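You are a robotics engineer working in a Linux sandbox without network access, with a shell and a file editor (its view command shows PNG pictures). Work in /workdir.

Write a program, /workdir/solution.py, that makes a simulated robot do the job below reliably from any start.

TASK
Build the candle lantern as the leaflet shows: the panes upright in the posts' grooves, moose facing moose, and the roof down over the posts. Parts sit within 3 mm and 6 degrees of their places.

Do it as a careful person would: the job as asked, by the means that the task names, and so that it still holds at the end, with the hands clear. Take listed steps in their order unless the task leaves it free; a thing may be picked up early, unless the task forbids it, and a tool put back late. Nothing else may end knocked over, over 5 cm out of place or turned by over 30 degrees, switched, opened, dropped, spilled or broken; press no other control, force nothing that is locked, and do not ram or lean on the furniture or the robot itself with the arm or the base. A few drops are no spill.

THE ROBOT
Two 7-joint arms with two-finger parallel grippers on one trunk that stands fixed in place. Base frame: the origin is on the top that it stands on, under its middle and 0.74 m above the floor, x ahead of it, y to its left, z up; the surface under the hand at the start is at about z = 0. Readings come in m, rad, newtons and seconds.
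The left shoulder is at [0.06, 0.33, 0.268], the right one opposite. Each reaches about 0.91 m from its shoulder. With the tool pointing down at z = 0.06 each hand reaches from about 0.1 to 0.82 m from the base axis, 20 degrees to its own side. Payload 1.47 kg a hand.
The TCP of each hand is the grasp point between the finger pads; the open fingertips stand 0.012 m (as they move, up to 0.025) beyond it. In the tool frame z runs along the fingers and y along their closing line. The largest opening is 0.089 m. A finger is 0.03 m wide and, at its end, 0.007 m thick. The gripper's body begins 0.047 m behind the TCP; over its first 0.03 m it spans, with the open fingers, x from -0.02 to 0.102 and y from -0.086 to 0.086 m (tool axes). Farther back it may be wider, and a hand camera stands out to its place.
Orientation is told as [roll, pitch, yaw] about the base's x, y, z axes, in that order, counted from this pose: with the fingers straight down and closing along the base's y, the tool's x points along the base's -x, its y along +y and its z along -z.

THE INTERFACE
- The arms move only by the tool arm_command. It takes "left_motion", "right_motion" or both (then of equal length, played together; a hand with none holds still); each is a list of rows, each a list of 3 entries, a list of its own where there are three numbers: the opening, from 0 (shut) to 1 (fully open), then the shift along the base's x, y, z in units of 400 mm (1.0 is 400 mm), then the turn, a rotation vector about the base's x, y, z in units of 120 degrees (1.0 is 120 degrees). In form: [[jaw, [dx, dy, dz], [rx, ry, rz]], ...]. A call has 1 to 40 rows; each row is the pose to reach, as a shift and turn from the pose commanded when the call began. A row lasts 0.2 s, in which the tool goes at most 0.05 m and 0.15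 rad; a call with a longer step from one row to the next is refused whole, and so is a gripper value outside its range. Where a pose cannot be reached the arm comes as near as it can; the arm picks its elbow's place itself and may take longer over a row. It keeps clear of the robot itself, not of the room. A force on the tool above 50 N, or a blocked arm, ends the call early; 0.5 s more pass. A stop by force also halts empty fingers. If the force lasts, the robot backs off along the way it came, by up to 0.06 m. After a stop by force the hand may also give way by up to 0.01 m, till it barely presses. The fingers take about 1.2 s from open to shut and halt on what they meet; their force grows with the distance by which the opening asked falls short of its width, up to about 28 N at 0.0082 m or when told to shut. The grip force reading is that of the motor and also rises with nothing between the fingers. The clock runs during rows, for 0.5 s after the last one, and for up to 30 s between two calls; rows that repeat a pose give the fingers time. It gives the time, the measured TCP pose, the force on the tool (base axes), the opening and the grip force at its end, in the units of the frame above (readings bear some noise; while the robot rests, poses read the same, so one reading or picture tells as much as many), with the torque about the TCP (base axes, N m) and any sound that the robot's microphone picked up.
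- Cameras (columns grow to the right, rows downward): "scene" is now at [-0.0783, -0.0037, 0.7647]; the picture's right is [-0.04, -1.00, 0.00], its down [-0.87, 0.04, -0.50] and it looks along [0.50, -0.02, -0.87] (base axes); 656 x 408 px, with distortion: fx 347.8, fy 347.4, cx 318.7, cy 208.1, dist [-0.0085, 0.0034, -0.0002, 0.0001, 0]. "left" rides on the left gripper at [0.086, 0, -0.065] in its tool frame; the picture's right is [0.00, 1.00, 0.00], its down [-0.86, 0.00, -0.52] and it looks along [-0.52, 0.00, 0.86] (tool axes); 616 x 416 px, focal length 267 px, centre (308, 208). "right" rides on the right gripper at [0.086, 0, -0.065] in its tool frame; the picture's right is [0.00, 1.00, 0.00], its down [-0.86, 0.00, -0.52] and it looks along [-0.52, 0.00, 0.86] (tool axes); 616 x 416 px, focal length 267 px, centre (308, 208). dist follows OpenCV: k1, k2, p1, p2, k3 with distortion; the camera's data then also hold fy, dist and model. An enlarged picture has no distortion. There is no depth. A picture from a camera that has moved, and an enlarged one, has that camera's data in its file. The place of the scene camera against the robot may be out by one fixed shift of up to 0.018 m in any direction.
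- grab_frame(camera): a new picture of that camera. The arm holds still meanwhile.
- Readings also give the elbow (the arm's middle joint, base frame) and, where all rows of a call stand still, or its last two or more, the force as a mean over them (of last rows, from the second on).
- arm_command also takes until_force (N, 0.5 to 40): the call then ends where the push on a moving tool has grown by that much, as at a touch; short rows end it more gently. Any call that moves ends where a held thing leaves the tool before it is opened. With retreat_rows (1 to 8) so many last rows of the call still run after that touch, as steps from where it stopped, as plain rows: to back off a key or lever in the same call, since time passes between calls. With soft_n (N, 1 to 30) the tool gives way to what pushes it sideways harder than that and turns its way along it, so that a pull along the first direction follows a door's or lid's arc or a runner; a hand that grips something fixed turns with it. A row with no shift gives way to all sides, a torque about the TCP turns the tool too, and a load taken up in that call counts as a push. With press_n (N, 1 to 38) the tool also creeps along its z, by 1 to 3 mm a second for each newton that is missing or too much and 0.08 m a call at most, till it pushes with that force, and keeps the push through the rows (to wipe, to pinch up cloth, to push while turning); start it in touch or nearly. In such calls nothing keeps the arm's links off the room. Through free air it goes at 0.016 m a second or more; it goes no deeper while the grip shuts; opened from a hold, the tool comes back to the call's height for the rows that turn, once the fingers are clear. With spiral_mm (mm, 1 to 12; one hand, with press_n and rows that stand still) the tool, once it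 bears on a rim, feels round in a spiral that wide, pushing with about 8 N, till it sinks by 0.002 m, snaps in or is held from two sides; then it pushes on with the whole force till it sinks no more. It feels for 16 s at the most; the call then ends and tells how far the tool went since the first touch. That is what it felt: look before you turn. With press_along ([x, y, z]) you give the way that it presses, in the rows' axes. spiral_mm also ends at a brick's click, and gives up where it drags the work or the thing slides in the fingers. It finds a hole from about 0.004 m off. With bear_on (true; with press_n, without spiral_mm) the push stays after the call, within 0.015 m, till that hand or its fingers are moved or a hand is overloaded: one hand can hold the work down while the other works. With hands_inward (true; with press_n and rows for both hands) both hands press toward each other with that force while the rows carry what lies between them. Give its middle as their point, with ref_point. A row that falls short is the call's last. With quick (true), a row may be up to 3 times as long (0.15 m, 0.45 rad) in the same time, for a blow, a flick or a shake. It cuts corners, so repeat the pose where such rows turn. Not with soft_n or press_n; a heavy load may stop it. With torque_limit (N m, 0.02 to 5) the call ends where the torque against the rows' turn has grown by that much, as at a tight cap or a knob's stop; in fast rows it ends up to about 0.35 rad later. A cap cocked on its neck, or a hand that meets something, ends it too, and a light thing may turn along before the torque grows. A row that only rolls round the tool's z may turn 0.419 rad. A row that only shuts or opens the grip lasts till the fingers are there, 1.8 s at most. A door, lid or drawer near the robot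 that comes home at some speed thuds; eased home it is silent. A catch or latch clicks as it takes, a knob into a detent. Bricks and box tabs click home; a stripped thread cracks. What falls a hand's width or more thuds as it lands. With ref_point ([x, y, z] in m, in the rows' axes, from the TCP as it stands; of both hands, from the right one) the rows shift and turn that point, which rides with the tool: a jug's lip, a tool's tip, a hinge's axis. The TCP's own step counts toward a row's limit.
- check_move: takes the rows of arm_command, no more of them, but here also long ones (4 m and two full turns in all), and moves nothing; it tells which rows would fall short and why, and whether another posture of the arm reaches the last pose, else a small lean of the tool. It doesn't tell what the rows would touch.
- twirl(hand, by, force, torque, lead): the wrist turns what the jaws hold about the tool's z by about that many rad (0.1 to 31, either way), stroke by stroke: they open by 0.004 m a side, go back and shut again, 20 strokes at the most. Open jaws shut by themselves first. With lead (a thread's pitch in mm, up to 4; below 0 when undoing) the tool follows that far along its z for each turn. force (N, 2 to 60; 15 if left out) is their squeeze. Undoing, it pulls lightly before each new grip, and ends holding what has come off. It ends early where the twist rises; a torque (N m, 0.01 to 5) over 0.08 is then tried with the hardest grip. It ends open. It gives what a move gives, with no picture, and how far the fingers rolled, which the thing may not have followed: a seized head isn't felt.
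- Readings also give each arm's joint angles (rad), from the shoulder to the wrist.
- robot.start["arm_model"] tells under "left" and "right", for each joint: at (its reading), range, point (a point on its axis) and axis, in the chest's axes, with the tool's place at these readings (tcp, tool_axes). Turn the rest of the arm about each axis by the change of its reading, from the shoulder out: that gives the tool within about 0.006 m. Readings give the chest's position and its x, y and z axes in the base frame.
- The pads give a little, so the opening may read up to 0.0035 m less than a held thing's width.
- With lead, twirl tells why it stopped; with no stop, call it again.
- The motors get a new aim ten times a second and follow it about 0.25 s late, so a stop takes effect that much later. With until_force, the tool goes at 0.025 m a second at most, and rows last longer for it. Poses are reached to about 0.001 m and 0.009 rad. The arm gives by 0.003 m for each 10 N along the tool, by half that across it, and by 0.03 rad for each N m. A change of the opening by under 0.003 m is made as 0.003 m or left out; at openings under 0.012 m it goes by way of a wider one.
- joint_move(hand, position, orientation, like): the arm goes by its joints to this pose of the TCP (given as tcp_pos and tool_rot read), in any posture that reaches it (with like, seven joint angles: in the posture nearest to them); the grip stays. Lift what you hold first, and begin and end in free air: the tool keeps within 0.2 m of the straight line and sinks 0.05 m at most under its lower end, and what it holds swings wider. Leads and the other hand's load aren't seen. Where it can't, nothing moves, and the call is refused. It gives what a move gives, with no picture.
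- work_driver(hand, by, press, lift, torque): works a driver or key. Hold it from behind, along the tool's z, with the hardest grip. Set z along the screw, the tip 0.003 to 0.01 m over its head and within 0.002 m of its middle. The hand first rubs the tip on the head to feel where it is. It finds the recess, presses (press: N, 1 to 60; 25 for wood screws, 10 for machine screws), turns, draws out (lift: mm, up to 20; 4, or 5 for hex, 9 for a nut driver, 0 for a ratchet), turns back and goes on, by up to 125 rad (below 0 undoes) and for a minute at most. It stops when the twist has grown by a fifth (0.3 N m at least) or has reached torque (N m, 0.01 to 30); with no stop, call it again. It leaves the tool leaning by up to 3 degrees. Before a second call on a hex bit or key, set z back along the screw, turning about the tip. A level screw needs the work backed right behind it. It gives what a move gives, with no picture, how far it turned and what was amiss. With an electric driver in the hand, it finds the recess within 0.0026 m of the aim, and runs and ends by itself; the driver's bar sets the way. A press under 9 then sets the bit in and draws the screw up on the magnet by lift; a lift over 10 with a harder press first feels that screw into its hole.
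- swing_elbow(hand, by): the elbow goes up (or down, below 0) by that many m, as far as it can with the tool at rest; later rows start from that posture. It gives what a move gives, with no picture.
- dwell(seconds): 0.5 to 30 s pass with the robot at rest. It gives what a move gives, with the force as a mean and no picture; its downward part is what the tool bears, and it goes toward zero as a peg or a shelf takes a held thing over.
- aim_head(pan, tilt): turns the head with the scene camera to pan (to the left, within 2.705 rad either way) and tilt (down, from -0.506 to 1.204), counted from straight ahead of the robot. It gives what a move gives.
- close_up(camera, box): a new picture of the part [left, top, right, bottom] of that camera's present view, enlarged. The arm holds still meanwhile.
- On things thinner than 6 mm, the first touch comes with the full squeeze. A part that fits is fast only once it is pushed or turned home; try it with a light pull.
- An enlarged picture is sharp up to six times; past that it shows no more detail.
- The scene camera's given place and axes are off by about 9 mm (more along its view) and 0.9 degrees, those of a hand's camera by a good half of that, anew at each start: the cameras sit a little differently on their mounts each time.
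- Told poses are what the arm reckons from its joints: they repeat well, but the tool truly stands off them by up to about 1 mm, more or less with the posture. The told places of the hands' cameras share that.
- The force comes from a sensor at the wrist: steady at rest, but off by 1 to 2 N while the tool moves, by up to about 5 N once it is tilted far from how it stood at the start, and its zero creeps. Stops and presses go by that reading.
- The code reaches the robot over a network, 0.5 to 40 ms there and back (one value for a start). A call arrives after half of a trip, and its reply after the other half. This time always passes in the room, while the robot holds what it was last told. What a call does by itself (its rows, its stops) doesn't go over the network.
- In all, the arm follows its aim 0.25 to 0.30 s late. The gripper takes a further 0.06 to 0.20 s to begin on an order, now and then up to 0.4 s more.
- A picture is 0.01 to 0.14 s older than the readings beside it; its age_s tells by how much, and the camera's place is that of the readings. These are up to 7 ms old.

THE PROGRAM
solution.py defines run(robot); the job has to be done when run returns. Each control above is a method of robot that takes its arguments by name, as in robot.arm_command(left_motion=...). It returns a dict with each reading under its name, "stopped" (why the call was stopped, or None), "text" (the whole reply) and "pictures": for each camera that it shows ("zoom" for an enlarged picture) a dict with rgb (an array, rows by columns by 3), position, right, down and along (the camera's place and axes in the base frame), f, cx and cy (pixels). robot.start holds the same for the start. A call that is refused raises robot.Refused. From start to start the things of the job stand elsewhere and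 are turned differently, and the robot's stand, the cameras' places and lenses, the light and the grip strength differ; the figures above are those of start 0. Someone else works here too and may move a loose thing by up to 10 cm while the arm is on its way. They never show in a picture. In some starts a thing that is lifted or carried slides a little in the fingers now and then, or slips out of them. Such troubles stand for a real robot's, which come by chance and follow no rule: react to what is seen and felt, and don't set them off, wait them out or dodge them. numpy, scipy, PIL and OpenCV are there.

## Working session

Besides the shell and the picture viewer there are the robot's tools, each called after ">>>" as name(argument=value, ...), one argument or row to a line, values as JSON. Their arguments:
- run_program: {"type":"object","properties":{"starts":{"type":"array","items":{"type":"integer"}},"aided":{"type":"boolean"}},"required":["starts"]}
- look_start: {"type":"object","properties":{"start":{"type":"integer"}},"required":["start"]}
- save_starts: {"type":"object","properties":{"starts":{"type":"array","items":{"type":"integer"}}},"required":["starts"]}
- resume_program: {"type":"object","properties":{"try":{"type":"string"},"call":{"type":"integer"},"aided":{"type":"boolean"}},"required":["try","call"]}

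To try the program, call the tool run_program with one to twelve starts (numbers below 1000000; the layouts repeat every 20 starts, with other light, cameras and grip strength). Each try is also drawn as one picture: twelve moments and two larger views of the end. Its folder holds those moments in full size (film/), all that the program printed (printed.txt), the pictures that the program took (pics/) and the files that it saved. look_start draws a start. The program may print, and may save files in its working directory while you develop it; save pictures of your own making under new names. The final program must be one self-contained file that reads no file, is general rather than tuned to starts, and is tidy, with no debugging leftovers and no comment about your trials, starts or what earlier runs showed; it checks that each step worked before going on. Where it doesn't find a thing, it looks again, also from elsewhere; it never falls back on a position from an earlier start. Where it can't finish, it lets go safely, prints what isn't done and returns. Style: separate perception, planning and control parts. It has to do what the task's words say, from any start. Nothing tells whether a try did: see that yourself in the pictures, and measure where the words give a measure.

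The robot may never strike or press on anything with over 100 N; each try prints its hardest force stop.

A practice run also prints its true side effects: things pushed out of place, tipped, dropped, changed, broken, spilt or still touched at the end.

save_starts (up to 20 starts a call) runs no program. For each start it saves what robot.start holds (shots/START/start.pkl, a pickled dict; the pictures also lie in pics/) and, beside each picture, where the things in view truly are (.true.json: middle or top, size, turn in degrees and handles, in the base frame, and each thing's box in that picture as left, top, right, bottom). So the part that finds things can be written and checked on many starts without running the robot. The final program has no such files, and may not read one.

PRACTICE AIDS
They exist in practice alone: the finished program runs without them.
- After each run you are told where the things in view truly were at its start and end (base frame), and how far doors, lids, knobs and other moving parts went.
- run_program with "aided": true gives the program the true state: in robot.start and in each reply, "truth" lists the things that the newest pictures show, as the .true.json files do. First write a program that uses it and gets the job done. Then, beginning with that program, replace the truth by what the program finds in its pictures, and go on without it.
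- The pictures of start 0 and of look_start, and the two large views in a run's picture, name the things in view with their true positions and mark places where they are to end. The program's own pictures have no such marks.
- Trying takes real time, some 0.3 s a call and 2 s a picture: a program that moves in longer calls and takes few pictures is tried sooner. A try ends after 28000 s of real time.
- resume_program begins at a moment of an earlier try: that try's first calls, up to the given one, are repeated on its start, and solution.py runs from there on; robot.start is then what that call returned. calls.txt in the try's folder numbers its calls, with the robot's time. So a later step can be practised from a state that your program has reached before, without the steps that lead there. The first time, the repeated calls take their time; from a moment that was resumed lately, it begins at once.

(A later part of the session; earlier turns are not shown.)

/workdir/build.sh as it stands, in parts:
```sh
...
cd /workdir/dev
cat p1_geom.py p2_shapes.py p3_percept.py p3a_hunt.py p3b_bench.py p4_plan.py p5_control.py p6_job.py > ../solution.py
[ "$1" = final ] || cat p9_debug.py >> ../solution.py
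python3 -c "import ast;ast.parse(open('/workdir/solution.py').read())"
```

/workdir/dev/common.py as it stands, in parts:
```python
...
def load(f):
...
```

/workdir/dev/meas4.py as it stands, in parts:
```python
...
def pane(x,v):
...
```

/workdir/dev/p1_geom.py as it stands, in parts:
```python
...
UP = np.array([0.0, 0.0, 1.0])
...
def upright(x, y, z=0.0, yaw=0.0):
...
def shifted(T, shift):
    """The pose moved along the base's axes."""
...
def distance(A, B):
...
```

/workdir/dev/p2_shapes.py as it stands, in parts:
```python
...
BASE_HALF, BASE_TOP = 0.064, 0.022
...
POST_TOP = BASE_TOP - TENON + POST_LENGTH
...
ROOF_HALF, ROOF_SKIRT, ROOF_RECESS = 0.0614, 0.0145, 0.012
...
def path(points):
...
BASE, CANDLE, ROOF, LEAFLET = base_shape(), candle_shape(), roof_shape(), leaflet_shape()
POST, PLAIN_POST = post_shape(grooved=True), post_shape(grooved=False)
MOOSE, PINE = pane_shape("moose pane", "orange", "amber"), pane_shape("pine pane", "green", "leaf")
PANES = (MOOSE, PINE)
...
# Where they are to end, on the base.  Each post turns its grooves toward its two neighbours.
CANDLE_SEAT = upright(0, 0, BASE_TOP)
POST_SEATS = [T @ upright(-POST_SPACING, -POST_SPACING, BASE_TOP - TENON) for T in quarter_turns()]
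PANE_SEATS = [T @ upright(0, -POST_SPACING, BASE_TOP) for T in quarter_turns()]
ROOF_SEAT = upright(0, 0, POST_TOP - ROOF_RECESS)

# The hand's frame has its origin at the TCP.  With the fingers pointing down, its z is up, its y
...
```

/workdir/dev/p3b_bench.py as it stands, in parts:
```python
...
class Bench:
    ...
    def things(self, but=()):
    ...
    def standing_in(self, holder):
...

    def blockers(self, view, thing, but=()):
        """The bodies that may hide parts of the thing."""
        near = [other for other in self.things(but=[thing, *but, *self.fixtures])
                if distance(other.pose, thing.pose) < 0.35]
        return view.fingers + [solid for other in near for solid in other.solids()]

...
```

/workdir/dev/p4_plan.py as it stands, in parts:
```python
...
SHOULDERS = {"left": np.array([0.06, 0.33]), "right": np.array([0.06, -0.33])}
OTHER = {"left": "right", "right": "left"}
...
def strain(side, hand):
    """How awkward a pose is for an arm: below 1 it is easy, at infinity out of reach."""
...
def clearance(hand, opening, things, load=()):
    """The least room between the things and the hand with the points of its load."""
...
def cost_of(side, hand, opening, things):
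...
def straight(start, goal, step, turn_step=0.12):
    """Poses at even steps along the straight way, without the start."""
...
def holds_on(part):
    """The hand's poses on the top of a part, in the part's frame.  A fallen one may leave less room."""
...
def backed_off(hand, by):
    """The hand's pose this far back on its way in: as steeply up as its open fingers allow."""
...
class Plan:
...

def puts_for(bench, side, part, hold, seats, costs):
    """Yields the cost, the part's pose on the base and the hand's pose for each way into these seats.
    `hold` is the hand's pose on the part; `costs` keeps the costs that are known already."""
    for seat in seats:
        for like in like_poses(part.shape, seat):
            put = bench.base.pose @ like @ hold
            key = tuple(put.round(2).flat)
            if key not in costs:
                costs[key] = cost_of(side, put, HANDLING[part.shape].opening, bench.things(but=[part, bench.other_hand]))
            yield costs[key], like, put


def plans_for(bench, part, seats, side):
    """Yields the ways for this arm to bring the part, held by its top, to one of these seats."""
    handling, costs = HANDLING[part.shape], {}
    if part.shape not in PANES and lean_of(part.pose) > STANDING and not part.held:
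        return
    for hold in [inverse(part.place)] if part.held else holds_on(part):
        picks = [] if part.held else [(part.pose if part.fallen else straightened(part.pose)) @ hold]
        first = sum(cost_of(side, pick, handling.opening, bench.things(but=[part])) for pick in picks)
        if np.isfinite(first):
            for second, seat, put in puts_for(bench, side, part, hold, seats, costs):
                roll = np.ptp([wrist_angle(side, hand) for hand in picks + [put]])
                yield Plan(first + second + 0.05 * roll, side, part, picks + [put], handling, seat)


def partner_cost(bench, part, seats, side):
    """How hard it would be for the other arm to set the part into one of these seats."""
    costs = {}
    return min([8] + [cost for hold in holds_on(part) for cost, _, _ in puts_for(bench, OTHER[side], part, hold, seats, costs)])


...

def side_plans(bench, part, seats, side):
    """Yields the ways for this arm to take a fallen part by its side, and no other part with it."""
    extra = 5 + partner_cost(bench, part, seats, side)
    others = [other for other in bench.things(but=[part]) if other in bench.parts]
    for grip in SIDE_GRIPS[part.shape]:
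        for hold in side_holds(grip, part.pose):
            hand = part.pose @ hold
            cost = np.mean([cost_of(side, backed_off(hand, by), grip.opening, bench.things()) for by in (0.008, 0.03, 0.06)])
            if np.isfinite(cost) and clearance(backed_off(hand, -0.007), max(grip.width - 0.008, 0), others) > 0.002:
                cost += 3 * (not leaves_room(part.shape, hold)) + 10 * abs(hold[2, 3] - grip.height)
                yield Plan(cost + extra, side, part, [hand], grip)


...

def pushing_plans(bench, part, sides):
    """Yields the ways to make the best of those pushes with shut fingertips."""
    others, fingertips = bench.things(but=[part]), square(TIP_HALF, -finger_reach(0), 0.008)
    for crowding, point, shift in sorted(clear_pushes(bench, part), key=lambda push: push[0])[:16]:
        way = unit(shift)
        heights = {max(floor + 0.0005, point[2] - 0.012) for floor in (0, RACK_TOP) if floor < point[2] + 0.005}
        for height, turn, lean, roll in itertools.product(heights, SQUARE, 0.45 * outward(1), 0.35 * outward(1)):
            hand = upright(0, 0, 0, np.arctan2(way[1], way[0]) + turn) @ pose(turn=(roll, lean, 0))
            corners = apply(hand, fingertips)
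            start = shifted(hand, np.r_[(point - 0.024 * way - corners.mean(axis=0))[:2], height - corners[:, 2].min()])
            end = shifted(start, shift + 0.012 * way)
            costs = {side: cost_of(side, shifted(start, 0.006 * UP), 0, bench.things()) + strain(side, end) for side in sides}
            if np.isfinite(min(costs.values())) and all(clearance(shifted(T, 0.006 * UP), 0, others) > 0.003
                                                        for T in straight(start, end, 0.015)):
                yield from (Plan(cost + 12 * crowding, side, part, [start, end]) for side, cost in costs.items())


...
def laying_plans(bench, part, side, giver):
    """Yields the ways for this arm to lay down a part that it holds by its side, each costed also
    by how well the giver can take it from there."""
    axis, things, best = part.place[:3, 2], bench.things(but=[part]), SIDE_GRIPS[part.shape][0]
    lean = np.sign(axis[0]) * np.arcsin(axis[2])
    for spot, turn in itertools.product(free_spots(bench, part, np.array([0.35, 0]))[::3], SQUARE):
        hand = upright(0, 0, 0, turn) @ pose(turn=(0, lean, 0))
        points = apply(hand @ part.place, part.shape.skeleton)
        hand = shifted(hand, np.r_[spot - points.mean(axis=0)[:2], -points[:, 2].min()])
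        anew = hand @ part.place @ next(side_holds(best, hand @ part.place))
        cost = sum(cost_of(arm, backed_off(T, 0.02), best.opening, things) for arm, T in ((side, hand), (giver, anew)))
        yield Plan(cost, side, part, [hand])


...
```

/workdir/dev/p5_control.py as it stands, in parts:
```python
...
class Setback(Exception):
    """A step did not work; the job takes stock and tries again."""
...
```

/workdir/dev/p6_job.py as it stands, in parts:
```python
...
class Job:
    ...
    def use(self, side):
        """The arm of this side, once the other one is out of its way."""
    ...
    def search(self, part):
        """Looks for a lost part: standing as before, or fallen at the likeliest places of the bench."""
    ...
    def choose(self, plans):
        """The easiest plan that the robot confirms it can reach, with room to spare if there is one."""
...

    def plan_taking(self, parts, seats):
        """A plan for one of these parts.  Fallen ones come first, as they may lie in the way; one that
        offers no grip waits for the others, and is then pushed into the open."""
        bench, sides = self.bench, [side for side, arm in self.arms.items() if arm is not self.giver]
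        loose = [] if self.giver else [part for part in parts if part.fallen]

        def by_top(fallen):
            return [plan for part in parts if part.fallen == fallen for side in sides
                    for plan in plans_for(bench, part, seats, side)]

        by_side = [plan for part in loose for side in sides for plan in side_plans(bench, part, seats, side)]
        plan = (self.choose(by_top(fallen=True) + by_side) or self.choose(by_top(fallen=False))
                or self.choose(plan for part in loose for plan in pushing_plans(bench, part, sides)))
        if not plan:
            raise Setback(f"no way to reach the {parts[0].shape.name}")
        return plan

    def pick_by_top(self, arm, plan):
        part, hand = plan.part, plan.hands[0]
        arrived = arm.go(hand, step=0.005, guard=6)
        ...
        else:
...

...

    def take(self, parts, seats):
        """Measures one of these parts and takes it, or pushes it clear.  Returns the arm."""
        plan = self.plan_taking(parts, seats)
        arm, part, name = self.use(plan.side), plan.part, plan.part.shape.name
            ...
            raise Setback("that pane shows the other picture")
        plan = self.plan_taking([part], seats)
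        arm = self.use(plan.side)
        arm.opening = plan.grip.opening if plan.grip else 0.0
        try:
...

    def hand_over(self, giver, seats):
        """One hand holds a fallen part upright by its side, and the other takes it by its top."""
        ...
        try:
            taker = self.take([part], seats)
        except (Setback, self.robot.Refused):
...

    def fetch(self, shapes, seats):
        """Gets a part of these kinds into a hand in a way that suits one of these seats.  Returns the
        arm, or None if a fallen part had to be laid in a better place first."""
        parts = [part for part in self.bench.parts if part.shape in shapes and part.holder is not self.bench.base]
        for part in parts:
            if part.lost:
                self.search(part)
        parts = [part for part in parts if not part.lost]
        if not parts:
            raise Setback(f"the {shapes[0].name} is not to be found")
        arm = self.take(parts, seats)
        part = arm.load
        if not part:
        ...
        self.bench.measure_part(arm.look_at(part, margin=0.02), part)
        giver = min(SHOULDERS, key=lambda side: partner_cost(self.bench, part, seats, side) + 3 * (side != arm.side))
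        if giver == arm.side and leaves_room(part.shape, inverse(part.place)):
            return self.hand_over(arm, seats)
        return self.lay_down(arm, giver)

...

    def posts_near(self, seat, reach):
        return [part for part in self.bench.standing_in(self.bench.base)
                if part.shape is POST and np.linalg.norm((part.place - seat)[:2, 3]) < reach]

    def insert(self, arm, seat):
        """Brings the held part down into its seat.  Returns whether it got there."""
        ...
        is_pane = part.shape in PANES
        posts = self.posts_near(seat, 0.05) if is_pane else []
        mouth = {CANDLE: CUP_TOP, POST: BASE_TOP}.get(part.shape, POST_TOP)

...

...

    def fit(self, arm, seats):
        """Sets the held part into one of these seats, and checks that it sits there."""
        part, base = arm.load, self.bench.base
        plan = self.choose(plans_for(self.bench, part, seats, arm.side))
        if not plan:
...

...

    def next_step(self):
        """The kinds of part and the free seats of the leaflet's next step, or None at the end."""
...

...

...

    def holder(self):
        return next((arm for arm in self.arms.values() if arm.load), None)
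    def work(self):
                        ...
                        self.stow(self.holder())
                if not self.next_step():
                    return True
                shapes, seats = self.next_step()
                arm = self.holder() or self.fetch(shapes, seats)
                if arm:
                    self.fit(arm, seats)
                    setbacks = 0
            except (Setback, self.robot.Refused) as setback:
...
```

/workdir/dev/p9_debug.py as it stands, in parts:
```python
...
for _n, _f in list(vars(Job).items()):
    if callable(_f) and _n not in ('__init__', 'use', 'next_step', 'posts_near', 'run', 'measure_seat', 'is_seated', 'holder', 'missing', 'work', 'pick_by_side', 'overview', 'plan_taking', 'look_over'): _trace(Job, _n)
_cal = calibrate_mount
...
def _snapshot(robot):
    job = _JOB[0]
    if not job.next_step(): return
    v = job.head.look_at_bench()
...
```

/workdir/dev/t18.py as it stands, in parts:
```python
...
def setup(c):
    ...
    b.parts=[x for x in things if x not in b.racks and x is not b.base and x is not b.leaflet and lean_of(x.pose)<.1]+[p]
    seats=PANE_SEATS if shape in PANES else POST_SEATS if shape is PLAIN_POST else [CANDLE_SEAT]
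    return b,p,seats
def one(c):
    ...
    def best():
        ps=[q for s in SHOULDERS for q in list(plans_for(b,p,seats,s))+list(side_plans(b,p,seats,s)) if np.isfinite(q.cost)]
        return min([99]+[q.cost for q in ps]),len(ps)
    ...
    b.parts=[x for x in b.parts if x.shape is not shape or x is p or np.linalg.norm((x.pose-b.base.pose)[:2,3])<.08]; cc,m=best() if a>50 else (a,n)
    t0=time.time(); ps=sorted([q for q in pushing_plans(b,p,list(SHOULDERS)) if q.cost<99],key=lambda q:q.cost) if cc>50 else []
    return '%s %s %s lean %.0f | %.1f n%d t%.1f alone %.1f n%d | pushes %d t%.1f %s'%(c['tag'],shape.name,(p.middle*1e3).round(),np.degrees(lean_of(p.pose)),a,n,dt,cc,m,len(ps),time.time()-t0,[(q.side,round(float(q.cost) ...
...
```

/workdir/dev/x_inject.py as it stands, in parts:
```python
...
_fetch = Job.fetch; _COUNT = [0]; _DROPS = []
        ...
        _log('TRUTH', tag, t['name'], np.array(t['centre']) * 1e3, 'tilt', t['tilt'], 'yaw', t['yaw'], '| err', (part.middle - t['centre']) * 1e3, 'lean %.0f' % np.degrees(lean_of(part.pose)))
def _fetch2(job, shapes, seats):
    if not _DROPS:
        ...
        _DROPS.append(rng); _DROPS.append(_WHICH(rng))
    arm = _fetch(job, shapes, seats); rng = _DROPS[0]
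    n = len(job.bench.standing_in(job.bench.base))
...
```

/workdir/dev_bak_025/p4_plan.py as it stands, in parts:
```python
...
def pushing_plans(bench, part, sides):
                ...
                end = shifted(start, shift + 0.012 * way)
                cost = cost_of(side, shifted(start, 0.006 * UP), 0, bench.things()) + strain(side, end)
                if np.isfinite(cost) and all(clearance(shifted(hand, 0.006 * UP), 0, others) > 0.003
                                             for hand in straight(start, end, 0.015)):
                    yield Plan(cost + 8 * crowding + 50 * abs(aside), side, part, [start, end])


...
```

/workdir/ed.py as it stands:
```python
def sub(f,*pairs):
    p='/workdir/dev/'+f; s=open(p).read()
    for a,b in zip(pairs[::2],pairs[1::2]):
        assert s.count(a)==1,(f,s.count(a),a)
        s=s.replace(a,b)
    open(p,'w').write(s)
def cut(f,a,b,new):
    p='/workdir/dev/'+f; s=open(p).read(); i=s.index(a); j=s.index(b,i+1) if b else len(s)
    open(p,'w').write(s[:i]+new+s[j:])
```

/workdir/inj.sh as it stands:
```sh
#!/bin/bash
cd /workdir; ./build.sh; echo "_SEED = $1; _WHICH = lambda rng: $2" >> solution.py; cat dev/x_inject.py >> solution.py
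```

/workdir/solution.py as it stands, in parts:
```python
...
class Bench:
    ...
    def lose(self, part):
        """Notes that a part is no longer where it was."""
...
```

```bash
cd /workdir && for d in runs/025_start*; do echo $d $(grep -oE " e0\.[0-9]+" $d/log.txt | sort | uniq -c | head -4 | tr -s ' ' | tr '\n' ';'); done; grep -E " e0\.[0-2]" runs/025_start*/log.txt | sed -E 's/ +/ /g' | cut -c1-150 | head -20; python3 - <<'E'
import sys; sys.path.insert(0,'/workdir')
from ed import *
sub('p2_shapes.py','''ROOF_SEAT = upright(0, 0, POST_TOP - ROOF_RECESS)
''','''SEATS = {CANDLE: [upright(0, 0, BASE_TOP)], POST: POST_SEATS, PLAIN_POST: POST_SEATS, MOOSE: PANE_SEATS, PINE: PANE_SEATS,
         ROOF: [upright(0, 0, POST_TOP - ROOF_RECESS)]}
LEAFLET_STEPS = ((CANDLE,), (POST, PLAIN_POST), (MOOSE,), (PINE,), (ROOF,))
''','CANDLE_SEAT = upright(0, 0, BASE_TOP)\n','')
sub('p3b_bench.py','''    def blockers(self''','''    def loose_parts(self):
        return [part for part in self.parts if part.holder is not self.base]

    def posts_beside(self, seat):
        return [part for part in self.standing_in(self.base) if part.shape is POST and distance(part.place, seat) < 0.055]

    def free_seats(self, shape):
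        """Where such a part can go now.  A pane needs its two posts, and faces its like."""
        seated = self.standing_in(self.base)
        seats = [seat for seat in SEATS[shape] if all(distance(seat, part.place) > 0.01 for part in seated)]
        if shape not in PANES:
            return seats
        return [seat for seat in seats if len(self.posts_beside(seat)) == 2 and all(
            (distance(seat, pane.place) > 0.08) == (pane.shape is shape) for pane in seated if pane.shape in PANES)]

    def blockers(self''')
sub('p4_plan.py','''def puts_for(bench, side, part, hold, seats, costs):
    """Yields the cost, the part's pose on the base and the hand's pose for each way into these seats.''','''def puts_for(bench, side, part, hold, costs):
    """Yields the cost, the part's pose on the base and the hand's pose for each way into a seat.''',
'    for seat in seats:\n        for like','    for seat in bench.free_seats(part.shape):\n        for like',
'''def plans_for(bench, part, seats, side):
    """Yields the ways for this arm to bring the part, held by its top, to one of these seats."""''','''def top_plans(bench, part, side):
    """Yields the ways for this arm to bring the part, held by its top, to a seat."""''',
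'puts_for(bench, side, part, hold, seats, costs):\n                roll','puts_for(bench, side, part, hold, costs):\n                roll',
'''def partner_cost(bench, part, seats, side):
    """How hard it would be for the other arm to set the part into one of these seats."""
    costs = {}
    return min([8] + [cost for hold in holds_on(part) for cost, _, _ in puts_for(bench, OTHER[side], part, hold, seats, costs)])
''','''def partner_cost(bench, part, side):
    """How hard it would be for the other arm to set the part into a seat."""
    costs = {}
    return min([8] + [cost for hold in holds_on(part) for cost, _, _ in puts_for(bench, OTHER[side], part, hold, costs)])
''','def side_plans(bench, part, seats, side):','def side_plans(bench, part, side):','partner_cost(bench, part, seats, side)\n    others','partner_cost(bench, part, side)\n    others',
'''        cost = sum(cost_of(arm, backed_off(T, 0.02), best.opening, things) for arm, T in ((side, hand), (giver, anew)))
        yield Plan(cost, side, part, [hand])''','''        first, second = (cost_of(arm, backed_off(T, 0.02), best.opening, things) for arm, T in ((side, hand), (giver, anew)))
        yield Plan(first + min(second, 8), side, part, [hand])''')
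cut('p6_job.py','    def plan_taking','    def pick_by_top','''    def plan_taking(self, parts):
        """A plan for one of these parts.  Fallen ones come first, as they may lie in the way.  One that
        offers no grip waits for the others and is then pushed into the open; if even that cannot be
        done, what hems it in is built in before its turn."""
        bench, sides = self.bench, [side for side, arm in self.arms.items() if arm is not self.giver]
        fallen = [part for part in parts if part.fallen]
        lying = [] if self.giver else fallen
        beside = [other for part in lying for other in bench.things() if other in bench.loose_parts()
                  and other.shape is not ROOF and np.linalg.norm((other.middle - part.middle)[:2]) < 0.12]

        def plans(planner, some):
            return [plan for part in some for side in sides for plan in planner(bench, part, side)]

        plan = (self.choose(plans(top_plans, fallen) + plans(side_plans, lying))
                or self.choose(plans(top_plans, [part for part in parts if not part.fallen]))
                or self.choose(plans(pushing_plans, lying)))
        for other in sorted(beside, key=lambda other: np.linalg.norm(other.middle - lying[0].middle)):
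            plan = plan or self.choose(plans(top_plans, [other]))
        if not plan:
            raise Setback(f"no way to reach the {parts[0].shape.name}")
        return plan

''')
sub('p4_plan.py','''def pushing_plans(bench, part, sides):
    """Yields the ways to make the best of those pushes with shut fingertips."""''','''def pushing_plans(bench, part, side):
    """Yields the ways for this arm to make the best of those pushes with shut fingertips."""''',
'''            costs = {side: cost_of(side, shifted(start, 0.006 * UP), 0, bench.things()) + strain(side, end) for side in sides}
            if np.isfinite(min(costs.values())) and all(clearance(shifted(T, 0.006 * UP), 0, others) > 0.003
                                                        for T in straight(start, end, 0.015)):
                yield from (Plan(cost + 12 * crowding, side, part, [start, end]) for side, cost in costs.items())
''','''            cost = cost_of(side, shifted(start, 0.006 * UP), 0, bench.things()) + strain(side, end)
            if np.isfinite(cost) and all(clearance(shifted(T, 0.006 * UP), 0, others) > 0.003
                                         for T in straight(start, end, 0.015)):
                yield Plan(cost + 12 * crowding, side, part, [start, end])
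''')
sub('p6_job.py','def take(self, parts, seats):','def take(self, parts):','plan = self.plan_taking(parts, seats)','plan = self.plan_taking(parts)',
'''        plan = self.plan_taking([part], seats)
        arm = self.use(plan.side)
''','''        plan = self.plan_taking([part])
        if plan.part is not part:
            return self.take([plan.part])
        arm = self.use(plan.side)
''','def hand_over(self, giver, seats):','def hand_over(self, giver):','self.take([part], seats)','self.take([part])',
'''    def fetch(self, shapes, seats):
        """Gets a part of these kinds into a hand in a way that suits one of these seats.  Returns the
        arm, or None if a fallen part had to be laid in a better place first."""
        parts = [part for part in self.bench.parts if part.shape in shapes and part.holder is not self.bench.base]
        for part in parts:
            if part.lost:
                self.search(part)
        parts = [part for part in parts if not part.lost]
        if not parts:
            raise Setback(f"the {shapes[0].name} is not to be found")
        arm = self.take(parts, seats)
''','''    def fetch(self, parts):
        """Gets one of these parts into a hand in a way that suits a seat.  Returns the arm, or None if
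        a fallen part had to be brought to a better place first."""
        for part in parts:
            if part.lost:
                self.search(part)
        if all(part.lost for part in parts):
            raise Setback(f"the {parts[0].shape.name} is not to be found")
        arm = self.take([part for part in parts if not part.lost])
''','partner_cost(self.bench, part, seats, side)','partner_cost(self.bench, part, side)','return self.hand_over(arm, seats)','return self.hand_over(arm)',
'''    def posts_near(self, seat, reach):
        return [part for part in self.bench.standing_in(self.bench.base)
                if part.shape is POST and np.linalg.norm((part.place - seat)[:2, 3]) < reach]

''','','self.posts_near(seat, 0.05)','self.bench.posts_beside(seat)',
'''    def fit(self, arm, seats):
        """Sets the held part into one of these seats, and checks that it sits there."""''','''    def fit(self, arm):
        """Sets the held part into a seat, and checks that it sits there."""''','plans_for(self.bench, part, seats, arm.side)','top_plans(self.bench, part, arm.side)',
'''                if not self.next_step():
                    return True
                shapes, seats = self.next_step()
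                arm = self.holder() or self.fetch(shapes, seats)
                if arm:
                    self.fit(arm, seats)
''','''                if not self.next_parts():
                    return True
                arm = self.holder() or self.fetch(self.next_parts())
                if arm:
                    self.fit(arm)
''')
cut('p6_job.py','    def next_step','    def holder','''    def next_parts(self):
        """The loose parts of the leaflet's first step that has any."""
        steps = ([part for part in self.bench.loose_parts() if part.shape in shapes] for shapes in LEAFLET_STEPS)
        return next(filter(None, steps), [])

''')
sub('p9_debug.py',"'next_step', 'posts_near'","'next_parts'","if not job.next_step(): return","if not job.next_parts(): return")
sub('x_inject.py','def _fetch2(job, shapes, seats):','def _fetch2(job, parts):','_fetch(job, shapes, seats)','_fetch(job, parts)')
sub('t18.py',"    seats=PANE_SEATS if shape in PANES else POST_SEATS if shape is PLAIN_POST else [CANDLE_SEAT]\n","    seats=None; b.free_seats=lambda s: SEATS[s]\n","plans_for(b,p,seats,s))+list(side_plans(b,p,seats,s)","top_plans(b,p,s))+list(side_plans(b,p,s)","for q in pushing_plans(b,p,list(SHOULDERS)) if","for s in SHOULDERS for q in pushing_plans(b,p,s) if")
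E
grep -n "seats\|plans_for\|ROOF_SEAT\|CANDLE_SEAT" dev/p*.py; cat > dev/t21.py <<'E'
exec(open('dev/t18.py').read().split("if __name__")[0])
C={c['tag']:c for c in pickle.load(open('dev/cases.pkl','rb'))}
b,p,_=setup(C['025_start1/hunt069']); del b.free_seats
posts=sorted([x for x in b.parts if x.shape is PLAIN_POST],key=lambda x:np.linalg.norm(x.middle-p.middle))
for x,seat in zip(posts,POST_SEATS):
    x.shape=POST; x.place,x.holder=seat,b.base
    print([len(list(side_plans(b,p,s))) for s in SHOULDERS],[partner_cost(b,p,s) for s in SHOULDERS],[len(b.free_seats(s)) for s in (CANDLE,POST,MOOSE,PINE)])
E
python3 dev/t21.py
```

```text
runs/025_start0 2 e0.33; 2 e0.34; 1 e0.35; 1 e0.36;
runs/025_start1 1 e0.40; 1 e0.47; 1 e0.48; 2 e0.49;
runs/025_start2 4 e0.26; 2 e0.28; 2 e0.29; 1 e0.30;
runs/025_start3 1 e0.36; 2 e0.39; 3 e0.40; 1 e0.44;
runs/025_start4 2 e0.36; 1 e0.37; 1 e0.43; 1 e0.44;
runs/025_start5 1 e0.35; 2 e0.36; 1 e0.37; 5 e0.39;
runs/025_start6 1 e0.34; 1 e0.38; 1 e0.40; 1 e0.43;
runs/025_start7 1 e0.40; 2 e0.43; 1 e0.44; 1 e0.45;
runs/025_start2/log.txt: 373 c252 l 12 g6 t275.0 [370.3 268. 121.7] [0.0, -0.002, 0.26] F [0.5, 0.0, 0.1] w 0.0402 e0.29 
runs/025_start2/log.txt: 376 c254 l 2 t276.7 [370.5 267.9 122.2] [0.0, -0.002, 0.26] F [0.4, -0.1, 0.3] w 0.0199 e0.29 
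runs/025_start2/log.txt: 421 c282 r 11 t314.6 [364.9 99.8 83.5] [0.003, -0.094, -0.314] F [0.2, 0.0, -0.3] w 0.0398 e0.28 
runs/025_start2/log.txt: 424 c283 r 10 g4 t317.1 [364.7 99. 33.9] [0.005, -0.092, -0.314] F [0.1, -0.1, -0.3] w 0.0398 e0.26 
runs/025_start2/log.txt: 427 c284 r 11 g3 t320.2 [364.6 99.3 25.7] [0.003, -0.092, -0.314] F [-0.2, -0.4, 0.3] w 0.0398 e0.26 STOP stopped in row 11 (
runs/025_start2/log.txt: 427 c285 r 1 t320.9 [364.7 99.3 26.7] [0.005, -0.092, -0.314] F [0.0, -0.1, -0.3] w 0.0398 e0.26 
runs/025_start2/log.txt: 429 c286 r 2 t322.5 [364.7 99.3 26.8] [0.005, -0.093, -0.323] F [0.0, -0.2, -0.2] w 0.0199 e0.26 
runs/025_start2/log.txt: 431 c287 r 5 t324.1 [364.2 98.9 51.8] [0.005, -0.094, -0.323] F [0.0, 0.0, -0.9] w 0.0199 e0.28 
dev/p3b_bench.py:34:    def free_seats(self, shape):
dev/p3b_bench.py:37:        seats = [seat for seat in SEATS[shape] if all(distance(seat, part.place) > 0.01 for part in seated)]
dev/p3b_bench.py:39:            return seats
dev/p3b_bench.py:40:        return [seat for seat in seats if len(self.posts_beside(seat)) == 2 and all(
dev/p4_plan.py:191:    for seat in bench.free_seats(part.shape):
[27, 25] [np.float64(0.44999409168101984), np.float64(0.4994878271234644)] [1, 3, 0, 0]
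[36, 31] [np.float64(1.1500433740896427), np.float64(1.3593023332801093)] [1, 2, 1, 1]
[23, 18] [8, 8] [1, 1, 2, 2]
[30, 25] [8, 8] [1, 0, 4, 4]
```

```bash
cd /workdir && python3 - <<'E'
import sys; sys.path.insert(0,'/workdir')
from ed import *
sub('p6_job.py','''        if not plan:
            raise Setback(f"no way to reach the {parts[0].shape.name}")
        return plan
''','''        if not plan:
            for part in lying:
                bench.lose(part)
            raise Setback(f"no way to reach the {parts[0].shape.name}")
        return plan
''')
E
./inj.sh 0 "[0, int(rng.integers(1,5)), int(rng.integers(5,9)), 9]" && python3 -c "import solution" && rm -f log.txt; python3 -m pyflakes solution.py 2>&1 | head
```

```text
python3.13: No module named pyflakes
```

>>> run_program(
  starts=[1,2,3,5,6,7,8,9],
  aided=true,
)

```text
start 1: the program ran to its end; ended at 758 s after 511 calls; force stops 0; side effects: none; picture: runs/026_start1/film.png
truly, at the start (base frame, m): lantern base middle [0.36, 0.036, 0.017], turned 91.0 degrees; pillar candle middle [0.486, 0.109, 0.03], turned 21.0 degrees; grooved post middle [0.401, 0.284, 0.075], turned -103.0 degrees; grooved post middle [0.459, 0.271, 0.075], turned -13.0 degrees; grooved post middle [0.387, 0.226, 0.075], turned -13.0 degrees; grooved post middle [0.446, 0.212, 0.075], turned 167.0 degrees; moose pane middle [0.401, -0.244, 0.062], turned -63.0 degrees; pine pane middle [0.445, -0.333, 0.062], turned -63.0 degrees; moose pane middle [0.495, -0.308, 0.062], turned -63.0 degrees; pine pane middle [0.451, -0.219, 0.062], turned -63.0 degrees; copper roof middle [0.128, -0.127, 0.035], turned 9.0 degrees; pane block middle [0.448, -0.276, 0.012], turned -63.0 degrees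; post block middle [0.423, 0.248, 0.012], turned -103.0 degrees; lantern leaflet middle [0.641, 0.07, 0.133], turned -95.0 degrees; end plate middle [0.451, 0.502, 0.071], turned -90.0 degrees
truly, at the end (base frame, m): lantern base middle [0.36, 0.036, 0.017], turned 91.0 degrees; pillar candle middle [0.359, 0.036, 0.052], turned -5.0 degrees; grooved post middle [0.314, -0.011, 0.073], turned -178.0 degrees; grooved post middle [0.406, -0.009, 0.073], turned -89.0 degrees; grooved post middle [0.405, 0.083, 0.073], turned 1.0 degrees; grooved post middle [0.313, 0.081, 0.073], turned 91.0 degrees; moose pane middle [0.405, 0.038, 0.078], turned -89.0 degrees; moose pane middle [0.313, 0.036, 0.078], turned 91.0 degrees; pine pane middle [0.36, 0.082, 0.078], turned 1.0 degrees; copper roof middle [0.36, 0.037, 0.16], turned 1.0 degrees; pressure gauge middle [0.276, 0.64, 0.021], turned -90.0 degrees; filter pad middle [0.451, 0.537, 0.071], turned -90.0 degrees; hollow frame middle [0.451, 0.572, 0.071], turned -90.0 degrees; end plate middle [0.451, 0.502, 0.071], turned -90.0 degrees; filter pad middle [0.451, 0.607, 0.071], turned -90.0 degrees; waffle plate middle [0.451, 0.642, 0.071], turned 90.0 degrees
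Setback: INJECTED drop of candle
  search: candle fallen [506. 223.  17.] lean 90
Setback: INJECTED drop of post
  search: post fallen [528. 292.  16.] lean 90
Setback: INJECTED drop of pine pane
  search: pine pane fallen [ 447. -340.   67.] lean 14
Setback: INJECTED drop of roof
  search: roof standing [ 136. -127.   32.] lean 0
The lantern is built.
real 1134s, 504 calls

start 2: the program ran to its end; ended at 830 s after 621 calls; force stops 0; side effects: none; picture: runs/026_start2/film.png
truly, at the start (base frame, m): lantern base middle [0.173, 0.182, 0.017], turned 53.0 degrees; pillar candle middle [0.432, 0.108, 0.03], turned -107.0 degrees; grooved post middle [0.371, 0.268, 0.075], turned -75.0 degrees; grooved post middle [0.429, 0.283, 0.075], turned 15.0 degrees; grooved post middle [0.386, 0.21, 0.075], turned 15.0 degrees; grooved post middle [0.444, 0.225, 0.075], turned -165.0 degrees; moose pane middle [0.326, -0.146, 0.062], turned -80.0 degrees; pine pane middle [0.344, -0.245, 0.062], turned -80.0 degrees; moose pane middle [0.398, -0.235, 0.062], turned -80.0 degrees; pine pane middle [0.381, -0.137, 0.062], turned -80.0 degrees; copper roof middle [0.195, -0.164, 0.035], turned 145.0 degrees; post block middle [0.408, 0.247, 0.012], turned -75.0 degrees; lantern leaflet middle [0.609, 0.003, 0.133], turned -89.0 degrees; pane block middle [0.362, -0.191, 0.012], turned -80.0 degrees; end plate middle [0.451, 0.502, 0.071], turned -90.0 degrees; filter pad middle [0.451, 0.537, 0.071], turned -90.0 degrees
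truly, at the end (base frame, m): lantern base middle [0.173, 0.182, 0.017], turned 53.0 degrees; pillar candle middle [0.173, 0.182, 0.052], turned -93.0 degrees; grooved post middle [0.164, 0.246, 0.073], turned 53.0 degrees; grooved post middle [0.238, 0.191, 0.073], turned -38.0 degrees; grooved post middle [0.108, 0.173, 0.073], turned 143.0 degrees; grooved post middle [0.182, 0.117, 0.073], turned -127.0 degrees; moose pane middle [0.21, 0.154, 0.078], turned -127.0 degrees; pine pane middle [0.146, 0.144, 0.078], turned -37.0 degrees; copper roof middle [0.173, 0.182, 0.16], turned 143.0 degrees; pressure gauge middle [0.276, 0.64, 0.021], turned -90.0 degrees; filter pad middle [0.451, 0.537, 0.071], turned -90.0 degrees; hollow frame middle [0.451, 0.572, 0.071], turned -90.0 degrees; end plate middle [0.451, 0.502, 0.071], turned -90.0 degrees; filter pad middle [0.451, 0.607, 0.071], turned -90.0 degrees; waffle plate middle [0.451, 0.642, 0.071], turned 90.0 degrees; filter pad middle [0.451, 0.677, 0.071], turned -90.0 degrees
Setback: INJECTED drop of candle
  search: candle fallen [397.  75.  19.] lean 89
Setback: INJECTED drop of post
  search: post fallen [420. 107.  10.] lean 90
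Setback: INJECTED drop of moose pane
  search: moose pane fallen [ 461. -223.   15.] lean 104
Setback: INJECTED drop of roof
  search: roof standing [ 202. -168.   32.] lean 0
The lantern is built.
real 1252s, 613 calls

start 3: the program ran to its end; ended at 780 s after 642 calls; force stops 0; side effects: none; picture: runs/026_start3/film.png
truly, at the start (base frame, m): lantern base middle [0.369, 0.071, 0.017], turned -180.0 degrees; pillar candle middle [0.223, 0.361, 0.03], turned -104.0 degrees; grooved post middle [0.282, 0.262, 0.075], turned -92.0 degrees; grooved post middle [0.342, 0.26, 0.075], turned -2.0 degrees; grooved post middle [0.28, 0.202, 0.075], turned -2.0 degrees; grooved post middle [0.34, 0.2, 0.075], turned 178.0 degrees; moose pane middle [0.347, -0.122, 0.062], turned -87.0 degrees; pine pane middle [0.353, -0.222, 0.062], turned -87.0 degrees; moose pane middle [0.409, -0.218, 0.062], turned -87.0 degrees; pine pane middle [0.402, -0.118, 0.062], turned -87.0 degrees; copper roof middle [0.208, -0.292, 0.035], turned -56.0 degrees; pane block middle [0.378, -0.17, 0.012], turned -87.0 degrees; post block middle [0.311, 0.231, 0.012], turned -92.0 degrees; lantern leaflet middle [0.55, 0.02, 0.133], turned -90.0 degrees; end plate middle [0.351, 0.502, 0.071], turned -90.0 degrees
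truly, at the end (base frame, m): lantern base middle [0.37, 0.071, 0.017], turned 180.0 degrees; pillar candle middle [0.369, 0.071, 0.052], turned 143.0 degrees; grooved post middle [0.415, 0.025, 0.073], turned -91.0 degrees; grooved post middle [0.325, 0.118, 0.073], turned 89.0 degrees; grooved post middle [0.416, 0.117, 0.073], turned 0.0 degrees; grooved post middle [0.323, 0.026, 0.073], turned 178.0 degrees; moose pane middle [0.371, 0.118, 0.078], turned -1.0 degrees; pine pane middle [0.324, 0.072, 0.078], turned -91.0 degrees; moose pane middle [0.37, 0.026, 0.078], turned -1.0 degrees; pine pane middle [0.417, 0.071, 0.078], turned -90.0 degrees; copper roof middle [0.371, 0.072, 0.16], turned 88.0 degrees; filter pad middle [0.351, 0.537, 0.071], turned -90.0 degrees; hollow frame middle [0.351, 0.572, 0.071], turned -90.0 degrees; end plate middle [0.351, 0.502, 0.071], turned -90.0 degrees; filter pad middle [0.351, 0.607, 0.071], turned -90.0 degrees; waffle plate middle [0.351, 0.642, 0.071], turned 90.0 degrees
Setback: INJECTED drop of candle
  search: candle fallen [214. 406.  20.] lean 90
Setback: INJECTED drop of post
  search: post standing [280. 201.  75.] lean 0
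Setback: INJECTED drop of moose pane
  search: moose pane fallen [ 417. -221.   28.] lean 88
Setback: INJECTED drop of roof
  search: roof standing [ 200. -305.   32.] lean 0
Setback: the base is not where it was seen
The lantern is built.
real 1205s, 635 calls

start 5: the program ran to its end; ended at 813 s after 691 calls; force stops 0; side effects: none; picture: runs/026_start5/film.png
truly, at the start (base frame, m): lantern base middle [0.397, 0.048, 0.017], turned -89.0 degrees; pillar candle middle [0.173, 0.239, 0.03], turned 166.0 degrees; grooved post middle [0.327, 0.222, 0.075], turned -80.0 degrees; grooved post middle [0.387, 0.232, 0.075], turned 10.0 degrees; grooved post middle [0.337, 0.163, 0.075], turned 10.0 degrees; grooved post middle [0.397, 0.173, 0.075], turned -170.0 degrees; moose pane middle [0.333, -0.258, 0.062], turned -90.0 degrees; pine pane middle [0.334, -0.358, 0.062], turned -90.0 degrees; moose pane middle [0.39, -0.358, 0.062], turned -90.0 degrees; pine pane middle [0.389, -0.258, 0.062], turned -90.0 degrees; copper roof middle [0.22, -0.009, 0.035], turned 1.0 degrees; pane block middle [0.361, -0.308, 0.012], turned -90.0 degrees; post block middle [0.362, 0.197, 0.012], turned -80.0 degrees; lantern leaflet middle [0.595, -0.021, 0.133], turned -89.0 degrees; end plate middle [0.401, 0.452, 0.071], turned -90.0 degrees
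truly, at the end (base frame, m): lantern base middle [0.397, 0.048, 0.017], turned -89.0 degrees; grooved post middle [0.444, 0.003, 0.073], turned -88.0 degrees; grooved post middle [0.442, 0.095, 0.073], turned 2.0 degrees; grooved post middle [0.35, 0.093, 0.073], turned 91.0 degrees; grooved post middle [0.352, 0.001, 0.073], turned -178.0 degrees; moose pane middle [0.443, 0.049, 0.078], turned -89.0 degrees; moose pane middle [0.351, 0.048, 0.078], turned 91.0 degrees; pine pane middle [0.396, 0.094, 0.078], turned -179.0 degrees; copper roof middle [0.396, 0.049, 0.16], turned 2.0 degrees; hollow frame middle [0.401, 0.522, 0.071], turned -90.0 degrees; filter pad middle [0.401, 0.557, 0.071], turned -90.0 degrees; pressure gauge middle [0.226, 0.59, 0.021], turned -90.0 degrees; filter pad middle [0.401, 0.487, 0.071], turned -90.0 degrees; waffle plate middle [0.401, 0.592, 0.071], turned 90.0 degrees; end plate middle [0.401, 0.452, 0.071], turned -90.0 degrees; filter pad middle [0.401, 0.627, 0.071], turned -90.0 degrees
Setback: INJECTED drop of candle
  search: candle fallen [148. 200.  19.] lean 90
Setback: INJECTED drop of post
  search: post fallen [451. 307.  11.] lean 90
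Setback: INJECTED drop of moose pane
  search: moose pane fallen [ 331. -260.   27.] lean 89
Setback: the pine pane is not between the fingers
  search: pine pane standing [ 394. -258.   62.] lean 3
Setback: INJECTED drop of roof
  search: roof standing [223. -19.  32.] lean 0
The lantern is built.
real 1255s, 682 calls

start 6: the program ran to its end; ended at 858 s after 621 calls; force stops 0; side effects: none; picture: runs/026_start6/film.png
truly, at the start (base frame, m): lantern base middle [0.382, 0.052, 0.017], turned 65.0 degrees; pillar candle middle [0.235, 0.155, 0.03], turned -72.0 degrees; grooved post middle [0.346, 0.315, 0.075], turned -71.0 degrees; grooved post middle [0.403, 0.334, 0.075], turned 19.0 degrees; grooved post middle [0.365, 0.258, 0.075], turned 19.0 degrees; grooved post middle [0.422, 0.277, 0.075], turned -161.0 degrees; moose pane middle [0.379, -0.184, 0.062], turned -109.0 degrees; pine pane middle [0.346, -0.279, 0.062], turned -109.0 degrees; moose pane middle [0.399, -0.297, 0.062], turned -109.0 degrees; pine pane middle [0.432, -0.202, 0.062], turned -109.0 degrees; copper roof middle [0.115, -0.183, 0.035], turned -71.0 degrees; lantern leaflet middle [0.591, 0.082, 0.133], turned -92.0 degrees; pane block middle [0.389, -0.241, 0.012], turned -109.0 degrees; post block middle [0.384, 0.296, 0.012], turned -71.0 degrees
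truly, at the end (base frame, m): lantern base middle [0.383, 0.052, 0.017], turned 65.0 degrees; grooved post middle [0.321, 0.031, 0.073], turned 155.0 degrees; grooved post middle [0.361, 0.113, 0.073], turned 65.0 degrees; grooved post middle [0.444, 0.074, 0.073], turned -26.0 degrees; grooved post middle [0.405, -0.009, 0.073], turned -116.0 degrees; moose pane middle [0.424, 0.033, 0.078], turned -116.0 degrees; pine pane middle [0.364, 0.011, 0.078], turned 154.0 degrees; moose pane middle [0.341, 0.073, 0.078], turned -116.0 degrees; pine pane middle [0.403, 0.094, 0.078], turned 154.0 degrees; copper roof middle [0.384, 0.052, 0.16], turned -26.0 degrees; end plate middle [0.401, 0.552, 0.071], turned -90.0 degrees; filter pad middle [0.401, 0.587, 0.071], turned -90.0 degrees; hollow frame middle [0.401, 0.622, 0.071], turned -90.0 degrees; filter pad middle [0.401, 0.657, 0.071], turned -90.0 degrees; pressure gauge middle [0.226, 0.69, 0.021], turned -90.0 degrees; waffle plate middle [0.401, 0.692, 0.071], turned 90.0 degrees
Setback: INJECTED drop of candle
  search: candle fallen [262. 193.  19.] lean 91
Setback: INJECTED drop of post
  search: post fallen [373. 400.  14.] lean 90
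Setback: INJECTED drop of moose pane
  search: moose pane fallen [ 342. -169.   79.] lean 36
Setback: the moose pane is not where it was seen
  search: moose pane fallen [ 343. -170.   79.] lean 37
Setback: the moose pane is not where it was seen
  search: moose pane fallen [ 373. -179.   24.] lean 91
Setback: the roof is not between the fingers
  search: roof standing [ 158. -151.   32.] lean 0
Setback: INJECTED drop of roof
  search: roof standing [ 163. -164.   32.] lean 0
The lantern is built.
real 1282s, 610 calls

start 7: the program ran to its end; ended at 1459 s after 796 calls; force stops 0; side effects: cl pane1 on the floor; picture: runs/026_start7/film.png
truly, at the start (base frame, m): lantern base middle [0.179, 0.084, 0.017], turned -49.0 degrees; pillar candle middle [0.375, -0.077, 0.03], turned 78.0 degrees; grooved post middle [0.288, 0.336, 0.075], turned -118.0 degrees; grooved post middle [0.341, 0.308, 0.075], turned -28.0 degrees; grooved post middle [0.26, 0.283, 0.075], turned -28.0 degrees; grooved post middle [0.313, 0.255, 0.075], turned 152.0 degrees; moose pane middle [0.27, -0.185, 0.062], turned -82.0 degrees; pine pane middle [0.283, -0.284, 0.062], turned -82.0 degrees; moose pane middle [0.338, -0.276, 0.062], turned -82.0 degrees; pine pane middle [0.325, -0.177, 0.062], turned -82.0 degrees; copper roof middle [0.055, -0.145, 0.035], turned -116.0 degrees; lantern leaflet middle [0.549, 0.052, 0.133], turned -88.0 degrees; post block middle [0.301, 0.296, 0.012], turned -118.0 degrees; pane block middle [0.304, -0.23, 0.012], turned -82.0 degrees; end plate middle [0.351, 0.552, 0.071], turned -90.0 degrees; filter pad middle [0.351, 0.587, 0.071], turned -90.0 degrees
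truly, at the end (base frame, m): lantern base middle [0.179, 0.084, 0.017], turned -49.0 degrees; pillar candle middle [0.18, 0.084, 0.052], turned -37.0 degrees; grooved post middle [0.175, 0.019, 0.073], turned -140.0 degrees; grooved post middle [0.245, 0.079, 0.073], turned -48.0 degrees; grooved post middle [0.184, 0.148, 0.073], turned 40.0 degrees; grooved post middle [0.114, 0.088, 0.073], turned 131.0 degrees; moose pane middle [0.149, 0.118, 0.078], turned 42.0 degrees; moose pane middle [0.21, 0.049, 0.078], turned 41.0 degrees; pine pane middle [0.214, 0.113, 0.078], turned -49.0 degrees; copper roof middle [0.055, -0.145, 0.035], turned -116.0 degrees; end plate middle [0.351, 0.552, 0.071], turned -90.0 degrees; filter pad middle [0.351, 0.587, 0.071], turned -90.0 degrees; hollow frame middle [0.351, 0.622, 0.071], turned -90.0 degrees; filter pad middle [0.351, 0.657, 0.071], turned -90.0 degrees; waffle plate middle [0.351, 0.692, 0.071], turned 90.0 degrees; filter pad middle [0.351, 0.727, 0.071], turned -90.0 degrees
Setback: INJECTED drop of candle
  search: candle fallen [339. -48.  19.] lean 93
Setback: INJECTED drop of post
  search: post fallen [325. 384.  12.] lean 89
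Setback: the post slipped out of the fingers
  search: post fallen [340.   3.  12.] lean 91
Setback: INJECTED drop of pine pane
  search: pine pane fallen [ 324. -262.   27.] lean 90
Setback: the pine pane slipped out of the fingers
  search: pine pane fallen [287. 194.   3.] lean 89
Setback: the pine pane slipped out of the fingers
  search: pine pane lost [ 282. -284.   62.] lean 3
Setback: the pine pane is not to be found
  search: pine pane lost [ 282. -284.   62.] lean 3
Setback: the pine pane is not to be found
  search: pine pane lost [ 282. -284.   62.] lean 3
Setback: the pine pane is not to be found
  search: pine pane lost [ 282. -284.   62.] lean 3
Setback: the pine pane is not to be found
  search: pine pane lost [ 282. -284.   62.] lean 3
Setback: the pine pane is not to be found
Not done: pine pane, roof
real 2122s, 784 calls

start 8: the program ran to its end; ended at 1678 s after 892 calls; force stops 0; side effects: none; picture: runs/026_start8/film.png
truly, at the start (base frame, m): lantern base middle [0.356, 0.063, 0.017], turned 65.0 degrees; pillar candle middle [0.232, -0.006, 0.03], turned -83.0 degrees; grooved post middle [0.224, 0.258, 0.075], turned -94.0 degrees; grooved post middle [0.284, 0.254, 0.075], turned -4.0 degrees; grooved post middle [0.22, 0.198, 0.075], turned -4.0 degrees; grooved post middle [0.28, 0.194, 0.075], turned 176.0 degrees; moose pane middle [0.355, -0.113, 0.062], turned -97.0 degrees; pine pane middle [0.344, -0.212, 0.062], turned -97.0 degrees; moose pane middle [0.399, -0.218, 0.062], turned -97.0 degrees; pine pane middle [0.411, -0.119, 0.062], turned -97.0 degrees; copper roof middle [0.179, -0.131, 0.035], turned -46.0 degrees; lantern leaflet middle [0.563, -0.044, 0.133], turned -93.0 degrees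; pane block middle [0.377, -0.165, 0.012], turned -97.0 degrees; post block middle [0.252, 0.226, 0.012], turned -94.0 degrees; end plate middle [0.401, 0.552, 0.071], turned -90.0 degrees; filter pad middle [0.401, 0.587, 0.071], turned -90.0 degrees
truly, at the end (base frame, m): lantern base middle [0.356, 0.063, 0.017], turned 65.0 degrees; pillar candle middle [0.356, 0.063, 0.052], turned -126.0 degrees; grooved post middle [0.378, 0.002, 0.073], turned -115.0 degrees; grooved post middle [0.295, 0.041, 0.073], turned 155.0 degrees; grooved post middle [0.418, 0.085, 0.073], turned -25.0 degrees; grooved post middle [0.335, 0.125, 0.073], turned 65.0 degrees; moose pane middle [0.377, 0.105, 0.078], turned -26.0 degrees; pine pane middle [0.315, 0.083, 0.078], turned -116.0 degrees; moose pane middle [0.337, 0.022, 0.078], turned 154.0 degrees; pine pane middle [0.154, 0.588, 0.002], turned -91.0 degrees; copper roof middle [0.179, -0.131, 0.035], turned -46.0 degrees; end plate middle [0.401, 0.552, 0.071], turned -90.0 degrees; filter pad middle [0.401, 0.587, 0.071], turned -90.0 degrees; hollow frame middle [0.401, 0.622, 0.071], turned -90.0 degrees; filter pad middle [0.401, 0.657, 0.071], turned -90.0 degrees; waffle plate middle [0.401, 0.692, 0.071], turned 90.0 degrees
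Setback: INJECTED drop of candle
  search: candle fallen [287.  -7.  19.] lean 86
Setback: INJECTED drop of post
  search: post fallen [258. 256.  76.] lean 27
Setback: the post is not where it was seen
  search: post fallen [259. 257.  71.] lean 27
Setback: the post is not where it was seen
  search: post fallen [259. 258.  71.] lean 28
Setback: the post is not where it was seen
  search: post fallen [259. 258.  70.] lean 27
Setback: the post is not where it was seen
  search: post fallen [260. 257.  71.] lean 27
Setback: INJECTED drop of pine pane
  search: pine pane fallen [ 396. -122.   26.] lean 90
Setback: the pine pane slipped out of the fingers
  search: pine pane lost [ 406. -116.   62.] lean 2
Setback: the pine pane is not to be found
  search: pine pane fallen [344.  69.  36.] lean 72
Setback: no way to reach the pine pane
  search: pine pane fallen [342.  68.  37.] lean 67
Setback: no way to reach the pine pane
  search: pine pane lost [ 406. -116.   62.] lean 2
Setback: the pine pane is not to be found
  search: pine pane lost [ 406. -116.   62.] lean 2
Setback: the pine pane is not to be found
  search: pine pane lost [ 406. -116.   62.] lean 2
Setback: the pine pane is not to be found
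Not done: pine pane, roof
real 2323s, 879 calls

start 9: the program ran to its end; ended at 621 s after 444 calls; force stops 0; side effects: none; picture: runs/026_start9/film.png
truly, at the start (base frame, m): lantern base middle [0.36, 0.062, 0.017], turned 53.0 degrees; pillar candle middle [0.505, -0.142, 0.03], turned 119.0 degrees; grooved post middle [0.258, 0.252, 0.075], turned -82.0 degrees; grooved post middle [0.318, 0.26, 0.075], turned 8.0 degrees; grooved post middle [0.267, 0.192, 0.075], turned 8.0 degrees; grooved post middle [0.326, 0.201, 0.075], turned -172.0 degrees; moose pane middle [0.34, -0.179, 0.062], turned -104.0 degrees; pine pane middle [0.316, -0.277, 0.062], turned -104.0 degrees; moose pane middle [0.371, -0.29, 0.062], turned -104.0 degrees; pine pane middle [0.394, -0.192, 0.062], turned -104.0 degrees; copper roof middle [0.171, -0.174, 0.035], turned 125.0 degrees; pane block middle [0.355, -0.235, 0.012], turned -104.0 degrees; post block middle [0.292, 0.226, 0.012], turned -82.0 degrees; lantern leaflet middle [0.65, 0.02, 0.133], turned -90.0 degrees; end plate middle [0.451, 0.502, 0.071], turned -90.0 degrees; filter pad middle [0.451, 0.537, 0.071], turned -90.0 degrees
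truly, at the end (base frame, m): lantern base middle [0.36, 0.062, 0.017], turned 53.0 degrees; pillar candle middle [0.36, 0.062, 0.052], turned 25.0 degrees; grooved post middle [0.295, 0.053, 0.073], turned 142.0 degrees; grooved post middle [0.425, 0.071, 0.073], turned -37.0 degrees; grooved post middle [0.351, 0.127, 0.073], turned 53.0 degrees; grooved post middle [0.368, -0.003, 0.073], turned -127.0 degrees; moose pane middle [0.324, 0.09, 0.078], turned -127.0 degrees; pine pane middle [0.332, 0.026, 0.078], turned -37.0 degrees; moose pane middle [0.397, 0.035, 0.078], turned -127.0 degrees; pine pane middle [0.476, 0.23, 0.002], turned -5.0 degrees; copper roof middle [0.171, -0.174, 0.035], turned 125.0 degrees; pressure gauge middle [0.276, 0.64, 0.021], turned -90.0 degrees; filter pad middle [0.451, 0.537, 0.071], turned -90.0 degrees; hollow frame middle [0.451, 0.572, 0.071], turned -90.0 degrees; end plate middle [0.451, 0.502, 0.071], turned -90.0 degrees; filter pad middle [0.451, 0.607, 0.071], turned -90.0 degrees
Setback: the candle slipped out of the fingers
  search: candle standing [ 509. -131.   30.] lean 0
Setback: INJECTED drop of post
  search: post fallen [180. 248.  13.] lean 89
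Setback: INJECTED drop of pine pane
  search: pine pane fallen [ 287. -365.   16.] lean 104
Setback: the pine pane slipped out of the fingers
  search: pine pane fallen [476. 230.   3.] lean 90
Setback: no way to reach the pine pane
Setback: no way to reach the pine pane
Setback: no way to reach the pine pane
Setback: no way to reach the pine pane
Setback: no way to reach the pine pane
Setback: no way to reach the pine pane
Not done: pine pane, roof
real 972s, 438 calls
```

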